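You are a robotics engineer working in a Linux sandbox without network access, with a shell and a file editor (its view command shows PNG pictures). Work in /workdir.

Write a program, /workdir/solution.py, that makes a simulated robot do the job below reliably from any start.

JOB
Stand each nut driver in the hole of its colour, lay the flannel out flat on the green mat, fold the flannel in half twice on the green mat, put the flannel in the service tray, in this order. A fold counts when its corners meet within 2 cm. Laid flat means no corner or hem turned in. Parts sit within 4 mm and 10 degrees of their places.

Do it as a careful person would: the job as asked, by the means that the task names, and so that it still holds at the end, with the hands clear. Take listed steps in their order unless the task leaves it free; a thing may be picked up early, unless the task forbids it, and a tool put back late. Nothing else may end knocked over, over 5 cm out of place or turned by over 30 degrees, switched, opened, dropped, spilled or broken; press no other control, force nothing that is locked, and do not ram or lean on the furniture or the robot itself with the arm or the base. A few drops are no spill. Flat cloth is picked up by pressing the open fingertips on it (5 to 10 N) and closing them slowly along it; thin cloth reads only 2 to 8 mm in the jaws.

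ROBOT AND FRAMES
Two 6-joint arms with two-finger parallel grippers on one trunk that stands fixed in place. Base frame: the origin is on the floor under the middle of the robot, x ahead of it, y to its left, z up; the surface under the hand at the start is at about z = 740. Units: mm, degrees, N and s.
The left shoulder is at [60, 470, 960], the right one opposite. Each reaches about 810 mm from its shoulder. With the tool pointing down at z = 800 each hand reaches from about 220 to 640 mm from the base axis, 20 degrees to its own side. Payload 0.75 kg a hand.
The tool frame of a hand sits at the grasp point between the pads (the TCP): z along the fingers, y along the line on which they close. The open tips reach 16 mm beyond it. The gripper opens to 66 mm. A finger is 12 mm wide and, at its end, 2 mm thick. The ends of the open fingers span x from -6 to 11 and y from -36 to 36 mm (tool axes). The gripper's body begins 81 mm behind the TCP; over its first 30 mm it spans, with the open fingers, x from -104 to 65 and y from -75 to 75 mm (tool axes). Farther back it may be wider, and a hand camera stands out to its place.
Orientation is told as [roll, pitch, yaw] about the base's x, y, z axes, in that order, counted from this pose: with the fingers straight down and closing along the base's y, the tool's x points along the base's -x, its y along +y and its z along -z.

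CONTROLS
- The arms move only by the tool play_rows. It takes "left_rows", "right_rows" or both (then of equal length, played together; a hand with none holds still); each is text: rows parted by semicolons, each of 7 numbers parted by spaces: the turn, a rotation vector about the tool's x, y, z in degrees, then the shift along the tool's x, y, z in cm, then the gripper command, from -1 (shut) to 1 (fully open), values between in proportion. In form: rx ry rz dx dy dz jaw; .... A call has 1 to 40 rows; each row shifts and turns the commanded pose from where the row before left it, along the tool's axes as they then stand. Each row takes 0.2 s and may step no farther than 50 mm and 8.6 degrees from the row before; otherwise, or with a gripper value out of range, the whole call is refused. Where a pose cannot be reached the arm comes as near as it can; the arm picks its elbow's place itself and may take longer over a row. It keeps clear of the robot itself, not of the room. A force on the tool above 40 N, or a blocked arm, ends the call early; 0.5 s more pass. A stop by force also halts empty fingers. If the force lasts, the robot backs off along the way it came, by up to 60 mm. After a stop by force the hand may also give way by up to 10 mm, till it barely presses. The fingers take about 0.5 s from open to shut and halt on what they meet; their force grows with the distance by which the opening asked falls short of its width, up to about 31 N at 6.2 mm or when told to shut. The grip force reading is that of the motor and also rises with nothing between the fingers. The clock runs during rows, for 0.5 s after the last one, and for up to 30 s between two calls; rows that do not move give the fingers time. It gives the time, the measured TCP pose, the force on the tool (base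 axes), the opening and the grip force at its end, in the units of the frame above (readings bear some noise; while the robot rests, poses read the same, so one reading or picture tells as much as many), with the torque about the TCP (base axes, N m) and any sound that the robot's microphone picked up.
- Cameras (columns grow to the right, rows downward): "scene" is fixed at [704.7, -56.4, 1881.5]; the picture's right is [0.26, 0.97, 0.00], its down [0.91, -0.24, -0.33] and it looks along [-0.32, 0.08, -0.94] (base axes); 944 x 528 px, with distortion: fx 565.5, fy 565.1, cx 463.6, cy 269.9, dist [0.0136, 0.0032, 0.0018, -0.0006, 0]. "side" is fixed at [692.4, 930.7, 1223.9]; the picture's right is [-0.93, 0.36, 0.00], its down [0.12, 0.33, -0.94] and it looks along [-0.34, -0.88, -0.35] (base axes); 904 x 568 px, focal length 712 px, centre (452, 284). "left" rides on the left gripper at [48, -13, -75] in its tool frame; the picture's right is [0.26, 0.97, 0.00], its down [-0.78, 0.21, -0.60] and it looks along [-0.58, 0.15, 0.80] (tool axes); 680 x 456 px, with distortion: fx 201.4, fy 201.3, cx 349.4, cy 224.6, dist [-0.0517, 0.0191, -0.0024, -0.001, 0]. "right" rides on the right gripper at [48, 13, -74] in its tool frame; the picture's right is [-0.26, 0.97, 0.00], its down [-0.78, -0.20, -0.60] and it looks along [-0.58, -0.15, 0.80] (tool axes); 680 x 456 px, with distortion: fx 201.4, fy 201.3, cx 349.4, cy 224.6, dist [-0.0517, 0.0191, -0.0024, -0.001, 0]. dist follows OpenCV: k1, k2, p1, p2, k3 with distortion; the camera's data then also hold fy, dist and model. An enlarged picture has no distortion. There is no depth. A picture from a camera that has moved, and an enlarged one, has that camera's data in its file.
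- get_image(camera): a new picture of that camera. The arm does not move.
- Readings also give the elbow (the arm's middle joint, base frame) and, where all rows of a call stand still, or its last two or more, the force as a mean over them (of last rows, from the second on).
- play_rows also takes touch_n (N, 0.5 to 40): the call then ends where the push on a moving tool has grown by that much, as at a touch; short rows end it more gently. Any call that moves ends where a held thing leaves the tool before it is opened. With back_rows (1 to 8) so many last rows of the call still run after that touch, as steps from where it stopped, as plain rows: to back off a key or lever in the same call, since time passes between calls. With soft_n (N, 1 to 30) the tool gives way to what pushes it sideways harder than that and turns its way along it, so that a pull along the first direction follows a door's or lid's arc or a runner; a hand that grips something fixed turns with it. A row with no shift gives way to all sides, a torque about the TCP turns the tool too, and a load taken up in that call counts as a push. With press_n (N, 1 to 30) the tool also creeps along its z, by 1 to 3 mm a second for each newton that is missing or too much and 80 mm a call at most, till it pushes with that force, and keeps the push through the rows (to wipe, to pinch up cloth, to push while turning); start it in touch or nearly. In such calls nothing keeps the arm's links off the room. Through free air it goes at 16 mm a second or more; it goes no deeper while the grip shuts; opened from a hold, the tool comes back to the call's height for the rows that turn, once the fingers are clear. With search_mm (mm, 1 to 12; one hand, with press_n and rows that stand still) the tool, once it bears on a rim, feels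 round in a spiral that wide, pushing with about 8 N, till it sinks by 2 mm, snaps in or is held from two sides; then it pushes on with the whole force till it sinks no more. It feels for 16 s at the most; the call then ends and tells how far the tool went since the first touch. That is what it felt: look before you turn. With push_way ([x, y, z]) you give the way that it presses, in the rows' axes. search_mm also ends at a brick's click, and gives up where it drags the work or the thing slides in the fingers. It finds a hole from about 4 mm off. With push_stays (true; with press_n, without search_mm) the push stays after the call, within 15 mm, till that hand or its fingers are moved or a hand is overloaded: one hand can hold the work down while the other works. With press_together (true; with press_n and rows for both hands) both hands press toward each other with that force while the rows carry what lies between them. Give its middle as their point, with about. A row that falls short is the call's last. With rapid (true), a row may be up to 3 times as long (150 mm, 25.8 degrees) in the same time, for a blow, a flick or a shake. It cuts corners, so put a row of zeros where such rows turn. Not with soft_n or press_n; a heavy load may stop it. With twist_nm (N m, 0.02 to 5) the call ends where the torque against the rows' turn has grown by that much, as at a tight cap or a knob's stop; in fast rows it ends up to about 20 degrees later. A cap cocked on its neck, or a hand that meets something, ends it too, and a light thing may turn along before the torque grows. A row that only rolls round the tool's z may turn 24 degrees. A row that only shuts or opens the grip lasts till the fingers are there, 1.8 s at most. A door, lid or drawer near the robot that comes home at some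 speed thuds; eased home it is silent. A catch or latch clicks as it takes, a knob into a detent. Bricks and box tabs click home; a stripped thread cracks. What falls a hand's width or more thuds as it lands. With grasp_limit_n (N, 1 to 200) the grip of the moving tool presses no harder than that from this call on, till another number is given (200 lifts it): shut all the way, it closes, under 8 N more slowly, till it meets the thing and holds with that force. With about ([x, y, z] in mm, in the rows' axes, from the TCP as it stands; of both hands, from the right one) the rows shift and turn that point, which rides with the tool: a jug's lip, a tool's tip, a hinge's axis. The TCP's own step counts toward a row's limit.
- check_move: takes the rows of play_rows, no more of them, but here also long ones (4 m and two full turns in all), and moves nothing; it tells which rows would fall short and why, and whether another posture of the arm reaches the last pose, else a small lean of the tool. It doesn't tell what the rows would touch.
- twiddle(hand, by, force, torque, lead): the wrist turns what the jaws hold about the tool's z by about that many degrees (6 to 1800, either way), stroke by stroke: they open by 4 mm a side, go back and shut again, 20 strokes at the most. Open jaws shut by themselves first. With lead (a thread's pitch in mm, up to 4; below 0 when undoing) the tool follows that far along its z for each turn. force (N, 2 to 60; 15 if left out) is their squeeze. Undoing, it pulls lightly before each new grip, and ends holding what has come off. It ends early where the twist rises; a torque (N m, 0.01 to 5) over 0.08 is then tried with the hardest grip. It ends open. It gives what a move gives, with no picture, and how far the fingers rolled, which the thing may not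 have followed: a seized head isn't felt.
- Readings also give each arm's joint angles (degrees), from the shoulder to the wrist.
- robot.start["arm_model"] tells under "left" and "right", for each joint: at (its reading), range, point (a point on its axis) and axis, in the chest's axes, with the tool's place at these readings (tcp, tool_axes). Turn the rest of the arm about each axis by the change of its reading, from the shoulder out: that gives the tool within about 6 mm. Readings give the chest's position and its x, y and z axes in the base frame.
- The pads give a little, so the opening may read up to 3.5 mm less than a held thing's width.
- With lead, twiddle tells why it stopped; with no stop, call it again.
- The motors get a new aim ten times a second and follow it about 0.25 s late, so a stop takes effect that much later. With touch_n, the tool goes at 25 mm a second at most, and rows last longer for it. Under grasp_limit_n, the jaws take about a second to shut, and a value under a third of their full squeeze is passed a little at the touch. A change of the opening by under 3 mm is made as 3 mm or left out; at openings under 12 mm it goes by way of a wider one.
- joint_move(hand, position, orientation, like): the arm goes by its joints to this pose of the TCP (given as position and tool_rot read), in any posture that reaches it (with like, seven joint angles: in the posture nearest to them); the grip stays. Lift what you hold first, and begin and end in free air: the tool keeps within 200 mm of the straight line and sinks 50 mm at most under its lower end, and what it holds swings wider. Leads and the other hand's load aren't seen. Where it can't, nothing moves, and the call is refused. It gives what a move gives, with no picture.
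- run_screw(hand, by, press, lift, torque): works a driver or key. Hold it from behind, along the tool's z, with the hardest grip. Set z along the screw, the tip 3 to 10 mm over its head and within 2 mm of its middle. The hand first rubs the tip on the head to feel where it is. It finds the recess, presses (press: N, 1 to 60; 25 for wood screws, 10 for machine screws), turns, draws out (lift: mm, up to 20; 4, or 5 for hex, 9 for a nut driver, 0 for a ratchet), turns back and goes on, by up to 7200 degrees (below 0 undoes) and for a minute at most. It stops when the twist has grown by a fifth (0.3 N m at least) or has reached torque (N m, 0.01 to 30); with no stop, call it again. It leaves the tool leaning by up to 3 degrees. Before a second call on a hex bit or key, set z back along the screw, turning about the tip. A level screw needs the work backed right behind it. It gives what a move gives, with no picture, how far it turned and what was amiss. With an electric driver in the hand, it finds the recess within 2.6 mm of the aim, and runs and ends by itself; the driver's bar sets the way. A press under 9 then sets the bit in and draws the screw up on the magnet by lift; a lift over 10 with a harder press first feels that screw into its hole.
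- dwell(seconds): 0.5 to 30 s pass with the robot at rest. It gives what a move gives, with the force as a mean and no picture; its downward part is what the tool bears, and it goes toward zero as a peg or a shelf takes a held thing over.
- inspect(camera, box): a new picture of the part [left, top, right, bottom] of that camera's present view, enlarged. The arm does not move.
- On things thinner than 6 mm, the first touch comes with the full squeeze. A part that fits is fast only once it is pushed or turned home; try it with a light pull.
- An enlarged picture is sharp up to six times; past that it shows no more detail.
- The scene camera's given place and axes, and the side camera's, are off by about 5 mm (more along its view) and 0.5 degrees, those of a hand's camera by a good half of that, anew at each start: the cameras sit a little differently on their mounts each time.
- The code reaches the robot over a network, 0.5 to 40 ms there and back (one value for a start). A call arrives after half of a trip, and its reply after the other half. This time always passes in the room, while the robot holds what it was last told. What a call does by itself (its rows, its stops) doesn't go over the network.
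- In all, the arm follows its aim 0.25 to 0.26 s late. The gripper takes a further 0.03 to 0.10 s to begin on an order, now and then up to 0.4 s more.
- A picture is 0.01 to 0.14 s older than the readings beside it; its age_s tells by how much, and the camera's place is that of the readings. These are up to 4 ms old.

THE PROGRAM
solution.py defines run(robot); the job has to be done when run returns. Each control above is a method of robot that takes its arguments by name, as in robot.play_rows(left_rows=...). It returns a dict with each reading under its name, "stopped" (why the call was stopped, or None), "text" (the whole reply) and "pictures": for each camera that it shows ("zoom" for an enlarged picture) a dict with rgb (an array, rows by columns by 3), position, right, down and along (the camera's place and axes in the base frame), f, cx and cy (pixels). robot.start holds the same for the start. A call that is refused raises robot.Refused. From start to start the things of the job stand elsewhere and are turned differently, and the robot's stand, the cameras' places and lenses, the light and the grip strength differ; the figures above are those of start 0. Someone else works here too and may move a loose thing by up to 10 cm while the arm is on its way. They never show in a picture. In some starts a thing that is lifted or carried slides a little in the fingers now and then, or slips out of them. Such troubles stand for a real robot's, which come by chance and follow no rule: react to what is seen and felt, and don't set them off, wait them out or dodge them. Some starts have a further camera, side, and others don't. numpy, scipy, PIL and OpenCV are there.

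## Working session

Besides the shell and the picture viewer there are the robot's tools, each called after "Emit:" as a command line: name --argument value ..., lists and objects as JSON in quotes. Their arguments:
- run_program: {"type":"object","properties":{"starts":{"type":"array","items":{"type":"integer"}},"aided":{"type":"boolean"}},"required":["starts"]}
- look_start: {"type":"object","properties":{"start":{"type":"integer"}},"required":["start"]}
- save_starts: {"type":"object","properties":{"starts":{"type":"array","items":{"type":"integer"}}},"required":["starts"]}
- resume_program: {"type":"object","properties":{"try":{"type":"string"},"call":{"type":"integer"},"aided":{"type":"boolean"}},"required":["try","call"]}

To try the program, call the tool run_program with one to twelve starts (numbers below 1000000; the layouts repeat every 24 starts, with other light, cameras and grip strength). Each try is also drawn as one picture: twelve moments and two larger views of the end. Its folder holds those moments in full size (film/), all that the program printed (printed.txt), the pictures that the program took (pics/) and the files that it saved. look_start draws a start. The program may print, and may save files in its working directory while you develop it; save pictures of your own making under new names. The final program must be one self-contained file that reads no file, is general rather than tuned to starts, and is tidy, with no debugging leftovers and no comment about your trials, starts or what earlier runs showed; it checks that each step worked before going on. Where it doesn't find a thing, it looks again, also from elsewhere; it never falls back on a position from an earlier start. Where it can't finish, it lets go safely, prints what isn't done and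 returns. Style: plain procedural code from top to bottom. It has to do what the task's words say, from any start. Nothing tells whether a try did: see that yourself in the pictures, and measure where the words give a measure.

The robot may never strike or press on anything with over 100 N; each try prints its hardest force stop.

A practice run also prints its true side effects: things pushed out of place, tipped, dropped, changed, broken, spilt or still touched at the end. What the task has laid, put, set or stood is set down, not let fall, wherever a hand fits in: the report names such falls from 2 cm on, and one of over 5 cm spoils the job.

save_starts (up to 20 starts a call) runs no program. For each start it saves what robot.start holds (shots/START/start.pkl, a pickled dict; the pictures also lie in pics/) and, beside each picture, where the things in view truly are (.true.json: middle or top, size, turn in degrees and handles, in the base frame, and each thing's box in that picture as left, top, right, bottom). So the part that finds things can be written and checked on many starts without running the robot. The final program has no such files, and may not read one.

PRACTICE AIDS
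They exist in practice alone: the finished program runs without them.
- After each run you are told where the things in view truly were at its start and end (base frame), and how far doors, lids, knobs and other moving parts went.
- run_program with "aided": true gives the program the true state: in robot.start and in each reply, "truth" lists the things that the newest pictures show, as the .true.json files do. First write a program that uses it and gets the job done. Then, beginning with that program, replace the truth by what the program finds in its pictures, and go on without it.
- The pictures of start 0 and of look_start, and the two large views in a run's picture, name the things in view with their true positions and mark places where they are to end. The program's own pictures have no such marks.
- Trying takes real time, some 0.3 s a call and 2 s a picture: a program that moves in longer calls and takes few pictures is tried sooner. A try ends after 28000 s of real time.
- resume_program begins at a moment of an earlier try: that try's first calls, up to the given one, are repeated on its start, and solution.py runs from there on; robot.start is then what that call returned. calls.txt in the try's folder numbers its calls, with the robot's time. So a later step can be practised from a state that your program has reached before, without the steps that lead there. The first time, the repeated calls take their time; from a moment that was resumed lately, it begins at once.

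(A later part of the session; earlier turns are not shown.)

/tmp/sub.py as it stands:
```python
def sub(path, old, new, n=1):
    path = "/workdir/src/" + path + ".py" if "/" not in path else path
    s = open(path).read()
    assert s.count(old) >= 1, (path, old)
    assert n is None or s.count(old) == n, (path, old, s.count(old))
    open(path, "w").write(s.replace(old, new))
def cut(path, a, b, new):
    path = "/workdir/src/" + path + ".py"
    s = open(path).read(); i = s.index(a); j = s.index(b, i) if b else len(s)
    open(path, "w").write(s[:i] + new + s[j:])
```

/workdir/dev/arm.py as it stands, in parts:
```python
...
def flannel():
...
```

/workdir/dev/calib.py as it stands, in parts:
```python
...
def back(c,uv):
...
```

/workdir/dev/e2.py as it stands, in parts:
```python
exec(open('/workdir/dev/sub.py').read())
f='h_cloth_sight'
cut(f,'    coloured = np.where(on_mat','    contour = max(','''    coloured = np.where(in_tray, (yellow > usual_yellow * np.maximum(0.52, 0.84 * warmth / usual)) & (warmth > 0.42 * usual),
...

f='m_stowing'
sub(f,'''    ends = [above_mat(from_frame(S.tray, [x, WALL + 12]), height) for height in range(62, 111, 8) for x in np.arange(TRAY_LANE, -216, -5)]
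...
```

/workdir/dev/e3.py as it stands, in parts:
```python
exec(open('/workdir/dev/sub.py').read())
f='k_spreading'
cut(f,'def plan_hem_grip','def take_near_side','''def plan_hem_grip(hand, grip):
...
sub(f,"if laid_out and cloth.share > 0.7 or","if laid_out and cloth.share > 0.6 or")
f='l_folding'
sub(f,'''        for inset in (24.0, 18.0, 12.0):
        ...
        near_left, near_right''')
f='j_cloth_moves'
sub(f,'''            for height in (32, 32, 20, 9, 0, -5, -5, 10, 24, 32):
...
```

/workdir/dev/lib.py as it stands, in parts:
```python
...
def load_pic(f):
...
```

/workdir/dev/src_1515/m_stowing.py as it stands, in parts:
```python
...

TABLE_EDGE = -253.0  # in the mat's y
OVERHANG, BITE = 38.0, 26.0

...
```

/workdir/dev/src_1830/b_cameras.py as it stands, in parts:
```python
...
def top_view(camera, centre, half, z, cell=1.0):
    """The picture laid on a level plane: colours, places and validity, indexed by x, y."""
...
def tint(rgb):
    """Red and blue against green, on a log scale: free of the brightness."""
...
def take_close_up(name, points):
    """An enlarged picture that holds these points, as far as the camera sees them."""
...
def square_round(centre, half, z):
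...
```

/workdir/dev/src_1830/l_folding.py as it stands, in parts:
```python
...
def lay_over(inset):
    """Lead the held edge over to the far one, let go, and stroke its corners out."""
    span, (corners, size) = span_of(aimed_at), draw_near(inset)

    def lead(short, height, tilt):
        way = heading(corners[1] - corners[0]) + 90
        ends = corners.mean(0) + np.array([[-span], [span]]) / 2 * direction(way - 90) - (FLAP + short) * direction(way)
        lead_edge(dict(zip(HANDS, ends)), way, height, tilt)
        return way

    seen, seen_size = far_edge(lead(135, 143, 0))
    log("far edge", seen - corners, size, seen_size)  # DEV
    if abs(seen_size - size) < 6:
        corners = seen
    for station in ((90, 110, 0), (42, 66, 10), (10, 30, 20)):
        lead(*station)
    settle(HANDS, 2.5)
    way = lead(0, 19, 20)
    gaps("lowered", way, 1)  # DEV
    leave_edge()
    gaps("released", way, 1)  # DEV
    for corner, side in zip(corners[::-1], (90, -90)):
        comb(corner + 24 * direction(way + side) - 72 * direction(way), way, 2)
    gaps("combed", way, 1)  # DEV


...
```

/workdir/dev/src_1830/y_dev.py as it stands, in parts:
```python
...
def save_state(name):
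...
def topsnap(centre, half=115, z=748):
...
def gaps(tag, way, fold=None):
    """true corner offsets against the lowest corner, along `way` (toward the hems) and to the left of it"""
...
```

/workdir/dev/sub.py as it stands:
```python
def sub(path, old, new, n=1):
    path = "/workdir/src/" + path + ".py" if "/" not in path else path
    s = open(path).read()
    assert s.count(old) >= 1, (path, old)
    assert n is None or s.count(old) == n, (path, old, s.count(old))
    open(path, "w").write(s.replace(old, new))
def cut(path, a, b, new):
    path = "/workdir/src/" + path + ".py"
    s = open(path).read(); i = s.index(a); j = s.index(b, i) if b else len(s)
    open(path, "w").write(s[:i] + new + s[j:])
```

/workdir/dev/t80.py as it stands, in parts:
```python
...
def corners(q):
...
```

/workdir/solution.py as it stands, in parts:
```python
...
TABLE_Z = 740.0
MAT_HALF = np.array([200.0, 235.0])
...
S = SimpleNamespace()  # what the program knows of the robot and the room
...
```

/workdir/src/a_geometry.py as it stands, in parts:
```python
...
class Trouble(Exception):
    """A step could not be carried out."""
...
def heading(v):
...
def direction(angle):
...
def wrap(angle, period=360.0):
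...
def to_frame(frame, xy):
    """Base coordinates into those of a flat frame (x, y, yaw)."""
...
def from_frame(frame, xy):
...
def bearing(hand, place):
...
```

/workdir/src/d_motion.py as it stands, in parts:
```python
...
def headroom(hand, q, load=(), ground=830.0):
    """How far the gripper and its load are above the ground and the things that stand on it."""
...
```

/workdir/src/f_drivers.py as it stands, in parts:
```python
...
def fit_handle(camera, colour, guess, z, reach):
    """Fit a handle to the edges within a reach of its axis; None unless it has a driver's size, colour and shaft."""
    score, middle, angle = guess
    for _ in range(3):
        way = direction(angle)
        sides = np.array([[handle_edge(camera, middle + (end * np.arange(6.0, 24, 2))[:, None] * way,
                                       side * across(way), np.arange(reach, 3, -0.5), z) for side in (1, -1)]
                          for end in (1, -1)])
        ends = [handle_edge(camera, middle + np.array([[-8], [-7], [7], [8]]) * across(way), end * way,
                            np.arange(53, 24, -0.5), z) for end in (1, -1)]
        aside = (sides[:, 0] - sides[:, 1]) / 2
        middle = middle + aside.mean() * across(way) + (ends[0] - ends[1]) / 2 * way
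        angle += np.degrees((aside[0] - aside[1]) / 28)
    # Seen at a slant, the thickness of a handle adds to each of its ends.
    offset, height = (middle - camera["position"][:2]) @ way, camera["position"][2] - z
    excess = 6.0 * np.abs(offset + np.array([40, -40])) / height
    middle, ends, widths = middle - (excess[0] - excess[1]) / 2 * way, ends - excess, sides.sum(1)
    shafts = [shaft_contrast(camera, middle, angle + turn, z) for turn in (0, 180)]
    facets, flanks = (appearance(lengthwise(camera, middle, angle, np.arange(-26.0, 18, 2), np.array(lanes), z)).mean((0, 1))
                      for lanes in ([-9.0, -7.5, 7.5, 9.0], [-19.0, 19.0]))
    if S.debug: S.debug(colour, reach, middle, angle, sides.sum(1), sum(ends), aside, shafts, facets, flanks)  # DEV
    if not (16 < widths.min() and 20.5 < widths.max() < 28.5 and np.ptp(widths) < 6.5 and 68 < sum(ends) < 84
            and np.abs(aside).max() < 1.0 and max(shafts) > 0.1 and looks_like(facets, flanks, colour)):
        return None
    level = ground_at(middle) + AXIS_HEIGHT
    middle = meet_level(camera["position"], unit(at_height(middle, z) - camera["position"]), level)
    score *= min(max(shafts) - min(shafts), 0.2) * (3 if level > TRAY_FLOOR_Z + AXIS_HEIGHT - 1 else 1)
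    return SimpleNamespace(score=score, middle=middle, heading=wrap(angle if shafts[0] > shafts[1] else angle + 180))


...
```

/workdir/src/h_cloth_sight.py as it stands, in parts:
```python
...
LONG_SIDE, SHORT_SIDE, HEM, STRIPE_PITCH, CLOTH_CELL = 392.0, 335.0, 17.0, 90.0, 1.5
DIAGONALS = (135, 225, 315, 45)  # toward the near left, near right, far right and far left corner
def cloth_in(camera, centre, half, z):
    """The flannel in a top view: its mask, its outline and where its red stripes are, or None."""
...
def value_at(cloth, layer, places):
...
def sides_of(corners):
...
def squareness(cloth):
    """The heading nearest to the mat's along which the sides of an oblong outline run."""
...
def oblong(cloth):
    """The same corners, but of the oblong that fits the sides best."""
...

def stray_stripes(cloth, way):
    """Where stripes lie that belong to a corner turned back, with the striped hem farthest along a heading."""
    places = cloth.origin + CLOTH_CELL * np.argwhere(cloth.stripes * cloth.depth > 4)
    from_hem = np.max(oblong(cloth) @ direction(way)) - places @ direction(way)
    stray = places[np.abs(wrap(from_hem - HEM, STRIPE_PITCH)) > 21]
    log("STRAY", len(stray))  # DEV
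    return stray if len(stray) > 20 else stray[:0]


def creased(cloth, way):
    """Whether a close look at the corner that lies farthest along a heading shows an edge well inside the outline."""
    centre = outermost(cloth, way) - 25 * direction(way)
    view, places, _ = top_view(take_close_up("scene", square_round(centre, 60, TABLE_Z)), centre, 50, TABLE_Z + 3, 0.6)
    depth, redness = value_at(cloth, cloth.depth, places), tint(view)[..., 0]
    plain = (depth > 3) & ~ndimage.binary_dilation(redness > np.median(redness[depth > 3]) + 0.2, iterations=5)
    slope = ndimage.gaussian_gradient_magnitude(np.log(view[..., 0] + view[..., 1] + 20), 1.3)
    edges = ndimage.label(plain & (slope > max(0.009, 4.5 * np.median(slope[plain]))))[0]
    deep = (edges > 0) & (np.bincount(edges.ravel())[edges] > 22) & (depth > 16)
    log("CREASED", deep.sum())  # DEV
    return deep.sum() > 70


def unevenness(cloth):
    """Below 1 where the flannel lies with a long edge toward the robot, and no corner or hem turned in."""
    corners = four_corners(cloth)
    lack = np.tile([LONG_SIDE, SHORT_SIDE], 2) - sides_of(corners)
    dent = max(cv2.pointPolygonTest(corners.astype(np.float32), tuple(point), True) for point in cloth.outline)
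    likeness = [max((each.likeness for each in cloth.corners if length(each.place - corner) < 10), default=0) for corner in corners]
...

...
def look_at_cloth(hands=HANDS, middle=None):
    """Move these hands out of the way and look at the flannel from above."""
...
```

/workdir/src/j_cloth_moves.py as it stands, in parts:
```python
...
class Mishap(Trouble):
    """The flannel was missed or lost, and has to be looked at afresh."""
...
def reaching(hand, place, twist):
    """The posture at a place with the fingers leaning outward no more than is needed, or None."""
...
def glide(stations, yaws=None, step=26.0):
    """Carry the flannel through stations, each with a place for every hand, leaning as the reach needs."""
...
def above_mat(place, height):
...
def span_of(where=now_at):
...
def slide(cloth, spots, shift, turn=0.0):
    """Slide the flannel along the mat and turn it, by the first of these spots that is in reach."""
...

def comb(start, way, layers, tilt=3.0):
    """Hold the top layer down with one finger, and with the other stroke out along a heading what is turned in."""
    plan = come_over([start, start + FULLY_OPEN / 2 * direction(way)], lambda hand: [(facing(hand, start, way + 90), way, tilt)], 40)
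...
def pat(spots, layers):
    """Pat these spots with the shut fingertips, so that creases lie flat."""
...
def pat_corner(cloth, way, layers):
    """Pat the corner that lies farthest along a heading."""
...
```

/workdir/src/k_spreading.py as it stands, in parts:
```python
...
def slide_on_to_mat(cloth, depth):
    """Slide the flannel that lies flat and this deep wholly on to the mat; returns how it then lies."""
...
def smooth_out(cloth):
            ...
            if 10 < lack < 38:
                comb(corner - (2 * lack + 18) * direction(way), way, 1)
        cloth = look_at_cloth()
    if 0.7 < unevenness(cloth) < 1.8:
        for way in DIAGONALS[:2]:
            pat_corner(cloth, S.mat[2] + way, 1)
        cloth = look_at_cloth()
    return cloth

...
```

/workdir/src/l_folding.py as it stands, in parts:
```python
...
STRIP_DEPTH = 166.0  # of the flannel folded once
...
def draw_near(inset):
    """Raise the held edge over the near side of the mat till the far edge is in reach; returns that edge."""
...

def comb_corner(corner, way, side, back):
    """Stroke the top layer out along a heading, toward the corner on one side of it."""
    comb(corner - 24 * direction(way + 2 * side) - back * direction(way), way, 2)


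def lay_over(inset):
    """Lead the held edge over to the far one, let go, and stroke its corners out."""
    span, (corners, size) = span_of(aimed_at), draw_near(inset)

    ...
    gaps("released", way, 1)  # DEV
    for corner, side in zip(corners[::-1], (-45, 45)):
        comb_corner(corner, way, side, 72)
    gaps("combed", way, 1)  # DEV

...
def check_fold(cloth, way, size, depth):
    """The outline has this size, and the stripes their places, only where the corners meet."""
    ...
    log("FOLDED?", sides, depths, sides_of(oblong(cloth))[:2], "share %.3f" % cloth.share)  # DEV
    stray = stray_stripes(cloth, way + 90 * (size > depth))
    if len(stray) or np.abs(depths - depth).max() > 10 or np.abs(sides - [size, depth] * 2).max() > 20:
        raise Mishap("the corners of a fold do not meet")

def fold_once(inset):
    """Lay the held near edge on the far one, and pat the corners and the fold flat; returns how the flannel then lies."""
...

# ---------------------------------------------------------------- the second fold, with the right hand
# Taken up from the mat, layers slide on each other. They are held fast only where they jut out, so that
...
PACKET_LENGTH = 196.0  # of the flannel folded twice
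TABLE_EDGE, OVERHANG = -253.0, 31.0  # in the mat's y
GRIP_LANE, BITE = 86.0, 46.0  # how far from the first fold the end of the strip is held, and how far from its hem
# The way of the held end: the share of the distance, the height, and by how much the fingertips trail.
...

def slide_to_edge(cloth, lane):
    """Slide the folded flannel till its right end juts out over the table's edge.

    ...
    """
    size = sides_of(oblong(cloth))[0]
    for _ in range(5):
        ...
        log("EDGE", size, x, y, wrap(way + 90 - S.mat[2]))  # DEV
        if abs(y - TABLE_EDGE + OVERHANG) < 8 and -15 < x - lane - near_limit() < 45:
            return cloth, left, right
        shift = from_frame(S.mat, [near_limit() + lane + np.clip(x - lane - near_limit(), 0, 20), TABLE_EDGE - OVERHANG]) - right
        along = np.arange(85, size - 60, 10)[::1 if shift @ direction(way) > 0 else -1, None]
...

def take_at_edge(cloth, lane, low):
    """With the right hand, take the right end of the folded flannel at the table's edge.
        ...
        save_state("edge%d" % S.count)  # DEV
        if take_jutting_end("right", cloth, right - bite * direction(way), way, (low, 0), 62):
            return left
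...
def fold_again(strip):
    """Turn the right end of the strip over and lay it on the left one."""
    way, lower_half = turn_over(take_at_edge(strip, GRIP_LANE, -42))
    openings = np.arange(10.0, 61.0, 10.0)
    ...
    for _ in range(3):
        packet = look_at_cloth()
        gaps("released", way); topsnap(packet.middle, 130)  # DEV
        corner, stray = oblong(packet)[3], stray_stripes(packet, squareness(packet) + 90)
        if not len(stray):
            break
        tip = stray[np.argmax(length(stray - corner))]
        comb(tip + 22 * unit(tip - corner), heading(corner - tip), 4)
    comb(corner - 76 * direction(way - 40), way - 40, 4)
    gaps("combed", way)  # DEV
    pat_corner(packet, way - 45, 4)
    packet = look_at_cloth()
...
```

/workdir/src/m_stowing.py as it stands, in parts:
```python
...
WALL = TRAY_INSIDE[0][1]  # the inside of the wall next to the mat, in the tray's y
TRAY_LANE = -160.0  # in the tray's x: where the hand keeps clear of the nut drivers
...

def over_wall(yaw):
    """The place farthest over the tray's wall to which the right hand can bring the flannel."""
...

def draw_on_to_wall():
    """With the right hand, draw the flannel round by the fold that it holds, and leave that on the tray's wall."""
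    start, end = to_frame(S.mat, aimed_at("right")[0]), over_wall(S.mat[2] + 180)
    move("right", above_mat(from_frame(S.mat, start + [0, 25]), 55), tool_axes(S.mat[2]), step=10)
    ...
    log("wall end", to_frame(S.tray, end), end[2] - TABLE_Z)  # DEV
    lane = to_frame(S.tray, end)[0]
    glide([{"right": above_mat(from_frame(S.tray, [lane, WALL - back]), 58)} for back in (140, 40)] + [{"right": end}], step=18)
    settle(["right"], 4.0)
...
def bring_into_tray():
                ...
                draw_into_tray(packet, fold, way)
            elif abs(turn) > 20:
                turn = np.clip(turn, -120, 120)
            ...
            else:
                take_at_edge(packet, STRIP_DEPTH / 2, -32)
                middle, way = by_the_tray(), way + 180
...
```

View /workdir/dev/v.jpg

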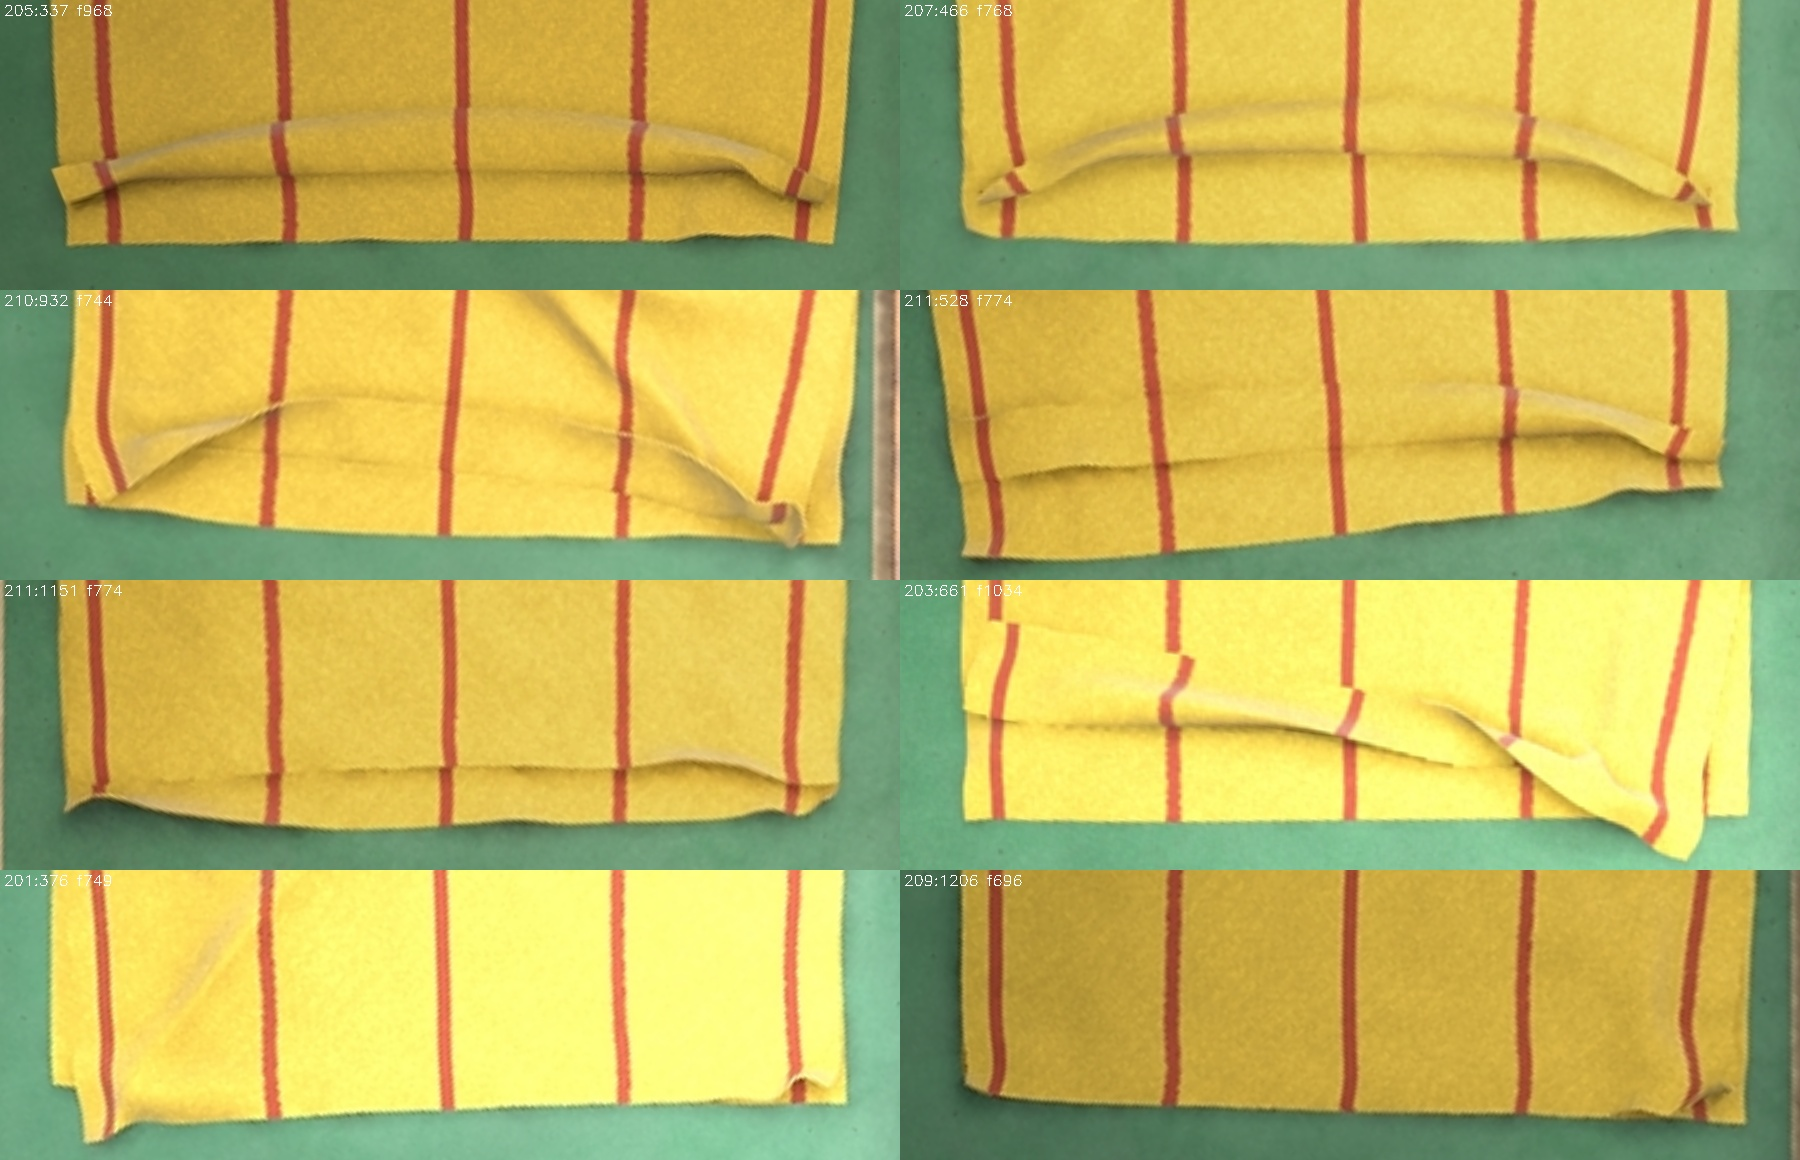

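```bash
cd /workdir; cp -r src dev/src_2015; cat > dev/e1.py <<'E'
exec(open('/workdir/dev/sub.py').read())
# creases
cut('h_cloth_sight','def creased(cloth, way):','def unevenness(cloth):','''def creases(cloth, centre):
    """Where a close look round a place shows edges well inside the outline."""
    view, places, _ = top_view(take_close_up("scene", square_round(centre, 60, TABLE_Z)), centre, 50, TABLE_Z + 3, 0.6)
    depth, redness = value_at(cloth, cloth.depth, places), tint(view)[..., 0]
    plain = (depth > 3) & ~ndimage.binary_dilation(redness > np.median(redness[depth > 3]) + 0.2, iterations=5)
    slope = ndimage.gaussian_gradient_magnitude(np.log(view[..., 0] + view[..., 1] + 20), 1.3)
    edges = ndimage.label(plain & (slope > max(0.009, 4.5 * np.median(slope[plain]))))[0]
    deep = places[(edges > 0) & (np.bincount(edges.ravel())[edges] > 22) & (depth > 16)]
    log("CREASED", len(deep))  # DEV
    return deep if len(deep) > 70 else deep[:0]


''')
sub('l_folding','''def comb_corner(corner, way, side, back):
    """Stroke the top layer out along a heading, toward the corner on one side of it."""
    comb(corner - 24 * direction(way + 2 * side) - back * direction(way), way, 2)


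''','')
sub('l_folding','span, (corners, size) = span_of(aimed_at), draw_near(inset)','span, (corners, size) = span_of(aimed_at) + 6, draw_near(inset)')
sub('l_folding','''    for corner, side in zip(corners[::-1], (-45, 45)):
        comb_corner(corner, way, side, 72)
''','''    for corner, side in zip(corners[::-1], (90, -90)):
        comb(corner + 24 * direction(way + side) - 75 * direction(way), way, 2, 5.5)
''')
cut('l_folding','def fold_once(inset):','# ---------------------------------------------------------------- the second fold','''def turned_back(strip):
    """Where a stroke has to begin to get behind a part of the top layer's hem that lies turned back, or None."""
    ahead, (right, left) = direction(squareness(strip)), oblong(strip)[2:]
    for share in (0.5, 0.06, 0.94):
        spot = right + share * (left - right)
        depths = (spot - creases(strip, spot - 20 * ahead)) @ ahead
        if len(depths):
            log("TURNED BACK", share, np.percentile(depths, [5, 30, 50, 95]))  # DEV
            return spot - np.clip(2 * np.percentile(depths, 30) + 18, 68, 104) * ahead
    return None


def fold_once(inset):
    """Lay the held near edge on the far one, and smooth the hem and the fold; returns how the flannel then lies."""
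    lay_over(inset)
    strip = slide_on_to_mat(look_at_cloth(), STRIP_DEPTH)
    for tilt in (4.0, 4.0, 2.0, 2.0):
        start = turned_back(strip)
        if start is None:
            break
        comb(start, squareness(strip), 2, tilt)
        strip = look_at_cloth()
        gaps("stroked", squareness(strip), 1)  # DEV
    way = squareness(strip)
    for side in (45, -45):
        pat_corner(strip, way + side, 2)
    pat(oblong(strip)[1] + 10 * direction(way) + np.outer([196, 165, 130, 100, 75, 50, 28, 10], direction(way + 90)), 2)
    strip = look_at_cloth()
    gaps("patted", way, 1); save_state("fold1")  # DEV
    check_fold(strip, squareness(strip), LONG_SIDE, STRIP_DEPTH)
    if turned_back(strip) is not None:
        raise Mishap("a hem is turned in at the first fold")
    return strip


''')
sub('j_cloth_moves','def comb(start, way, layers, tilt=3.0):\n    """Hold the top layer down with one finger, and with the other stroke out along a heading what is turned in."""',
 'def comb(start, way, layers, tilt):\n    """Hold the top layer down with one finger; with the other, raised by a tilt, stroke out along a heading what is turned in."""')
sub('k_spreading','direction(way), way, 1)','direction(way), way, 1, 3.0)')
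sub('k_spreading','''    if 0.7 < unevenness(cloth) < 1.8:
        for way in DIAGONALS[:2]:
            pat_corner(cloth, S.mat[2] + way, 1)
        cloth = look_at_cloth()
''','''    for least, ways in ((0.7, DIAGONALS[:2]), (1.0, DIAGONALS[2:])):
        if least < unevenness(cloth) < 1.8:
            for way in ways:
                pat_corner(cloth, S.mat[2] + way, 1)
            cloth = look_at_cloth()
''')
# overhang
sub('l_folding','TABLE_EDGE, OVERHANG = -253.0, 31.0  # in the mat\'s y','TABLE_EDGE = -253.0  # in the mat\'s y\nOVERHANGS = {2: 23.0, 4: 31.0}  # by the number of layers; with more, the end hangs straight down')
sub('l_folding','GRIP_LANE, BITE = 86.0, 46.0','GRIP_LANE, BITE = 86.0, 41.0')
sub('l_folding','def slide_to_edge(cloth, lane):','def slide_to_edge(cloth, lane, overhang):')
sub('l_folding','size = sides_of(oblong(cloth))[0]','size = min(sides_of(oblong(cloth))[0], LONG_SIDE)')
sub('l_folding','abs(y - TABLE_EDGE + OVERHANG) < 8','abs(y - TABLE_EDGE + overhang) < 4')
sub('l_folding','TABLE_EDGE - OVERHANG]) - right','TABLE_EDGE - overhang]) - right')
sub('l_folding','def take_at_edge(cloth, lane, low):','def take_at_edge(cloth, lane, layers):')
sub('l_folding','slide_to_edge(cloth, lane)\n','slide_to_edge(cloth, lane, OVERHANGS[layers])\n')
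sub('l_folding','(low, 0), 62)','(-34, 0), 62)')
sub('l_folding','take_at_edge(strip, GRIP_LANE, -42)','take_at_edge(strip, GRIP_LANE, 2)')
sub('m_stowing','take_at_edge(packet, STRIP_DEPTH / 2, -32)','take_at_edge(packet, STRIP_DEPTH / 2, 4)')
cut('l_folding','''    for _ in range(3):
        packet = look_at_cloth()
        gaps("released"''','''    gaps("combed", way)  # DEV
    pat_corner(packet''','''    packet = look_at_cloth()
    gaps("released", way); topsnap(packet.middle, 130)  # DEV
    if stray_stripes(packet, squareness(packet) + 90, 21):
        raise Mishap("a corner is turned back at the second fold")
    comb(oblong(packet)[3] - 76 * direction(way - 40), way - 40, 4, 5.0)
''')
cut('h_cloth_sight','def stray_stripes(cloth, way):','def creases(','''def stray_stripes(cloth, way, tolerance):
    """Whether a piece of a stripe lies off its place, with the striped hem farthest along a heading."""
    places = cloth.origin + CLOTH_CELL * np.argwhere(cloth.stripes * cloth.depth > 4)
    from_hem = np.max(oblong(cloth) @ direction(way)) - places @ direction(way)
    log("STRAY", [int(np.sum(np.abs(wrap(from_hem - HEM, STRIPE_PITCH)) > t)) for t in (12, 14, 16, 18, 21)])  # DEV
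    return np.sum(np.abs(wrap(from_hem - HEM, STRIPE_PITCH)) > tolerance) > 20


''')
sub('l_folding','''    stray = stray_stripes(cloth, way + 90 * (size > depth))
    if len(stray) or np.abs(depths - depth).max() > 10 or np.abs(sides - [size, depth] * 2).max() > 20:''','''    stray = stray_stripes(cloth, way + 90 * (size > depth), 16)
    if stray or np.abs(depths - depth).max() > 10 or np.abs(sides - [size, depth] * 2).max() > 13:''')
# far tray
cut('m_stowing','def over_wall(yaw):','def draw_on_to_wall():','''def toward_tray(yaw):
    """The place farthest toward the tray at which the right hand can leave the flannel.

    Unless that is well over the wall, the fingers must not be flat, or the end that they hold falls back.
    """
    for beyond, lane in itertools.product(range(50, -90, -3), TRAY_LANE + np.array([5, 0, -5, 10, 15])):
        end = above_mat(from_frame(S.tray, [lane, WALL + beyond]), np.interp(beyond, [20, 50], [62, 50]))
        q = reaching("right", end, yaw - bearing("right", end))
        if q is not None and (beyond > 16 or q[4] > 28) and headroom("right", q + [1, 0, 0, 0, 0, 0], ground=TABLE_Z - 20) > 0:
            return end
    raise Trouble("the tray is out of reach")


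''')
sub('m_stowing','over_wall(S.mat[2] + 180)','toward_tray(S.mat[2] + 180)')
sub('m_stowing','''    lane = to_frame(S.tray, end)[0]
    glide([{"right": above_mat(from_frame(S.tray, [lane, WALL - back]), 58)} for back in (140, 40)] + [{"right": end}], step=18)''',
'''    lane, y = np.minimum(to_frame(S.tray, end), [0, WALL])
    glide([{"right": above_mat(from_frame(S.tray, [lane, y - back]), 58)} for back in (140, 40)] + [{"right": end}], step=18)''')
sub('m_stowing','''            elif abs(turn) > 20:''','''            elif inside > -35 and abs(turn) > 140:
                shift = 55 - max(inside, 0)
                slide(packet, [fold - (inside + shift + 42) * direction(way)], shift * direction(S.tray[2] + 90))
            elif abs(turn) > 20:''')
E
python3 dev/e1.py && python3 dev/build.py && cat > dev/t96.py <<'E'
exec(open('/workdir/dev/lib.py').read())
res=[]
def log(*a): res.append(a)
def rate(cloth,way,size,depth):
    res.clear()
    try: check_fold(cloth,way,size,depth); ok='ok '
    except Mishap: ok='REJ'
    f=[r for r in res if r[0]=='FOLDED?'][0]; s=[r for r in res if r[0]=='STRAY'][0]
    return '%s sides%s depths%s stray%s'%(ok,(f[1]-[size,depth]*2).round().astype(int),(f[2]-depth).round().astype(int),s[1])
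rows=[]
for f in sorted(glob.glob('/workdir/runs/10[56]_start*/log.txt')):
    L=open(f,errors='ignore').read().split('\n'); d=os.path.dirname(f); last=None; gap=None; low=None
    for i,l in enumerate(L):
        if l.startswith('cloth share'): last=[x for x in L[i-3:i] if 'pic c' in x][-1].split()[-1]
        if l.startswith('GAPS'): gap=l
        if l.startswith('LOWER HALF'): low=float(l.split()[-1])
        if l.startswith('FOLDED?') or l.startswith('GAPS2 released'):
            p=load_pic(d+'/'+last+'.pkl'); camera_at=lambda *a: p.camera; tray='look' in gap
            c=cloth_in(p.camera,from_frame(S.mat,[0,200]) if tray else S.mat[:2],MAT_HALF+130,TABLE_Z+3); w=squareness(c)
            g=int(gap.split('3d')[1].split()[0])
            if g>60: continue
            if gap.startswith('GAPS1'): rows.append((1,g,d[-3:],rate(c,w,LONG_SIDE,STRIP_DEPTH)))
            elif tray: rows.append((4,g,d[-3:],rate(c,w-90,STRIP_DEPTH,PACKET_LENGTH)))
            elif 'released' in gap: rows.append((2,g,d[-3:],rate(c,w+90,STRIP_DEPTH,PACKET_LENGTH).split('stray')[1]))
            else: rows.append((3,g,d[-3:],rate(c,w+90,STRIP_DEPTH,(low or 193)+7)+' low %s'%(low and round(low))))
for r in sorted(rows): print(*r)
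E
python3 dev/t96.py | sed 's/  */ /g; s/, /,/g'
```

```text
2816 lines
1 5 120 ok sides[-2 -1 3 -2] depths[0 2] stray[0,0,0,0,0]
1 6 116 ok sides[11 -7 1 2] depths[4 2] stray[0,0,0,0,0]
1 6 127 ok sides[ 3 1 6 -1] depths[0 3] stray[0,0,0,0,0]
1 8 110 ok sides[-1 3 1 2] depths[1 2] stray[0,0,0,0,0]
1 9 108 ok sides[ 2 -1 0 3] depths[2 3] stray[0,0,0,0,0]
1 9 109 ok sides[ 4 4 -2 0] depths[3 1] stray[4,0,0,0,0]
1 9 122 ok sides[-1 4 3 -4] depths[3 3] stray[105,12,3,0,0]
1 9 123 ok sides[0 0 5 1] depths[-1 3] stray[0,0,0,0,0]
1 9 141 ok sides[-4 3 3 -2] depths[3 4] stray[0,0,0,0,0]
1 10 110 ok sides[ 4 3 -1 -4] depths[2 3] stray[0,0,0,0,0]
1 11 101 ok sides[ 5 3 7 -1] depths[2 5] stray[0,0,0,0,0]
1 11 114 ok sides[ 7 4 9 -4] depths[1 4] stray[0,0,0,0,0]
1 11 121 ok sides[2 1 6 3] depths[1 3] stray[0,0,0,0,0]
1 11 140 ok sides[ 4 1 6 -4] depths[2 3] stray[0,0,0,0,0]
1 11 140 ok sides[ 6 1 4 -6] depths[2 3] stray[0,0,0,0,0]
1 12 103 ok sides[ 7 4 -1 2] depths[0 3] stray[0,0,0,0,0]
1 12 107 ok sides[ 10 -2 -10 -2] depths[2 4] stray[23,0,0,0,0]
1 12 108 ok sides[-4 1 5 5] depths[2 2] stray[0,0,0,0,0]
1 12 128 ok sides[-3 4 8 0] depths[-1 3] stray[0,0,0,0,0]
1 12 130 ok sides[-3 4 5 -4] depths[1 3] stray[0,0,0,0,0]
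1 13 114 ok sides[ 5 0 4 -2] depths[0 4] stray[0,0,0,0,0]
1 14 127 ok sides[ 5 -6 7 0] depths[2 4] stray[0,0,0,0,0]
1 14 134 ok sides[ 8 1 3 -2] depths[3 5] stray[6,0,0,0,0]
1 16 111 ok sides[5 5 1 2] depths[3 5] stray[0,0,0,0,0]
1 19 122 REJ sides[ 3 4 7 -18] depths[-2 5] stray[303,84,6,0,0]
1 26 134 REJ sides[-14 -7 -13 0] depths[ -4 -34] stray[61,6,0,0,0]
1 30 125 ok sides[ 6 6 4 -3] depths[0 6] stray[0,0,0,0,0]
1 36 128 ok sides[ 5 2 -4 0] depths[-1 2] stray[14,10,2,0,0]
2 10 111 [618,370,144,23,0]
2 11 114 [515,304,134,10,0]
2 13 116 [598,366,173,69,7]
2 13 123 [0,0,0,0,0]
2 13 140 [97,7,0,0,0]
2 14 140 [104,24,0,0,0]
2 16 109 [0,0,0,0,0]
2 16 121 [0,0,0,0,0]
2 16 127 [86,9,0,0,0]
2 16 134 [0,0,0,0,0]
2 17 120 [6,0,0,0,0]
2 17 128 [0,0,0,0,0]
2 18 101 [0,0,0,0,0]
2 19 103 [0,0,0,0,0]
2 21 114 [356,176,73,9,0]
2 21 130 [0,0,0,0,0]
2 22 125 [0,0,0,0,0]
2 24 108 [62,12,0,0,0]
2 24 110 [0,0,0,0,0]
2 34 107 [0,0,0,0,0]
2 37 141 [4,0,0,0,0]
3 9 121 ok sides[ 4 -10 4 -11] depths[ -7 -10] stray[0,0,0,0,0] low 200
3 10 114 REJ sides[ 1 -2 -3 -6] depths[-2 3] stray[486,275,106,17,0] low None
3 10 120 ok sides[ 3 -5 -1 -9] depths[-6 -3] stray[0,0,0,0,0] low 196
3 11 111 REJ sides[ 2 -5 -1 -5] depths[-1 7] stray[666,441,198,32,0] low None
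3 11 123 ok sides[ 2 1 -3 0] depths[2 6] stray[0,0,0,0,0] low 188
3 12 127 ok sides[ 2 -9 -4 -12] depths[-9 -8] stray[124,23,0,0,0] low 198
3 12 128 ok sides[ 1 -9 1 -9] depths[-7 -9] stray[0,0,0,0,0] low 199
3 12 140 ok sides[ 2 3 -1 -2] depths[ 3 10] stray[73,18,0,0,0] low 189
3 13 125 ok sides[ 1 -9 2 -9] depths[-6 -4] stray[0,0,0,0,0] low 197
3 13 134 ok sides[ 2 0 -4 2] depths[3 2] stray[0,0,0,0,0] low 193
3 14 140 ok sides[ 1 3 -1 1] depths[6 9] stray[70,1,0,0,0] low 187
3 15 116 REJ sides[ 2 -5 -2 -6] depths[ 0 -2] stray[652,456,242,91,8] low None
3 15 130 ok sides[ 2 -2 -4 -8] depths[-4 0] stray[1,0,0,0,0] low 196
3 16 141 ok sides[ 2 -8 -1 -8] depths[-7 -2] stray[0,0,0,0,0] low 197
3 17 109 ok sides[4 2 2 1] depths[3 3] stray[0,0,0,0,0] low None
3 18 101 ok sides[ 2 1 4 -2] depths[3 5] stray[0,0,0,0,0] low None
3 18 103 ok sides[ 2 0 -1 1] depths[4 3] stray[0,0,0,0,0] low None
3 18 108 ok sides[ 2 3 -1 -3] depths[ 1 10] stray[120,45,6,0,0] low None
3 21 114 REJ sides[ 1 0 -9 -6] depths[-2 4] stray[337,139,43,5,0] low None
3 25 110 ok sides[ 6 11 1 3] depths[3 8] stray[0,0,0,0,0] low None
3 37 107 REJ sides[ 2 21 0 20] depths[19 17] stray[0,0,0,0,0] low None
4 9 123 ok sides[-1 -4 3 -6] depths[-3 -2] stray[0,0,0,0,0]
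4 10 120 ok sides[-2 -5 2 -3] depths[ 0 -1] stray[0,0,0,0,0]
4 12 125 ok sides[-4 -7 1 -3] depths[-3 -5] stray[0,0,0,0,0]
4 15 128 ok sides[ 0 -5 1 -3] depths[-2 0] stray[0,0,0,0,0]
4 16 141 ok sides[-5 -1 -2 -8] depths[-6 1] stray[0,0,0,0,0]
4 17 121 ok sides[-3 0 0 0] depths[3 3] stray[467,211,15,0,0]
4 36 109 REJ sides[-3 10 -2 -5] depths[-4 10] stray[763,707,641,509,333]
```

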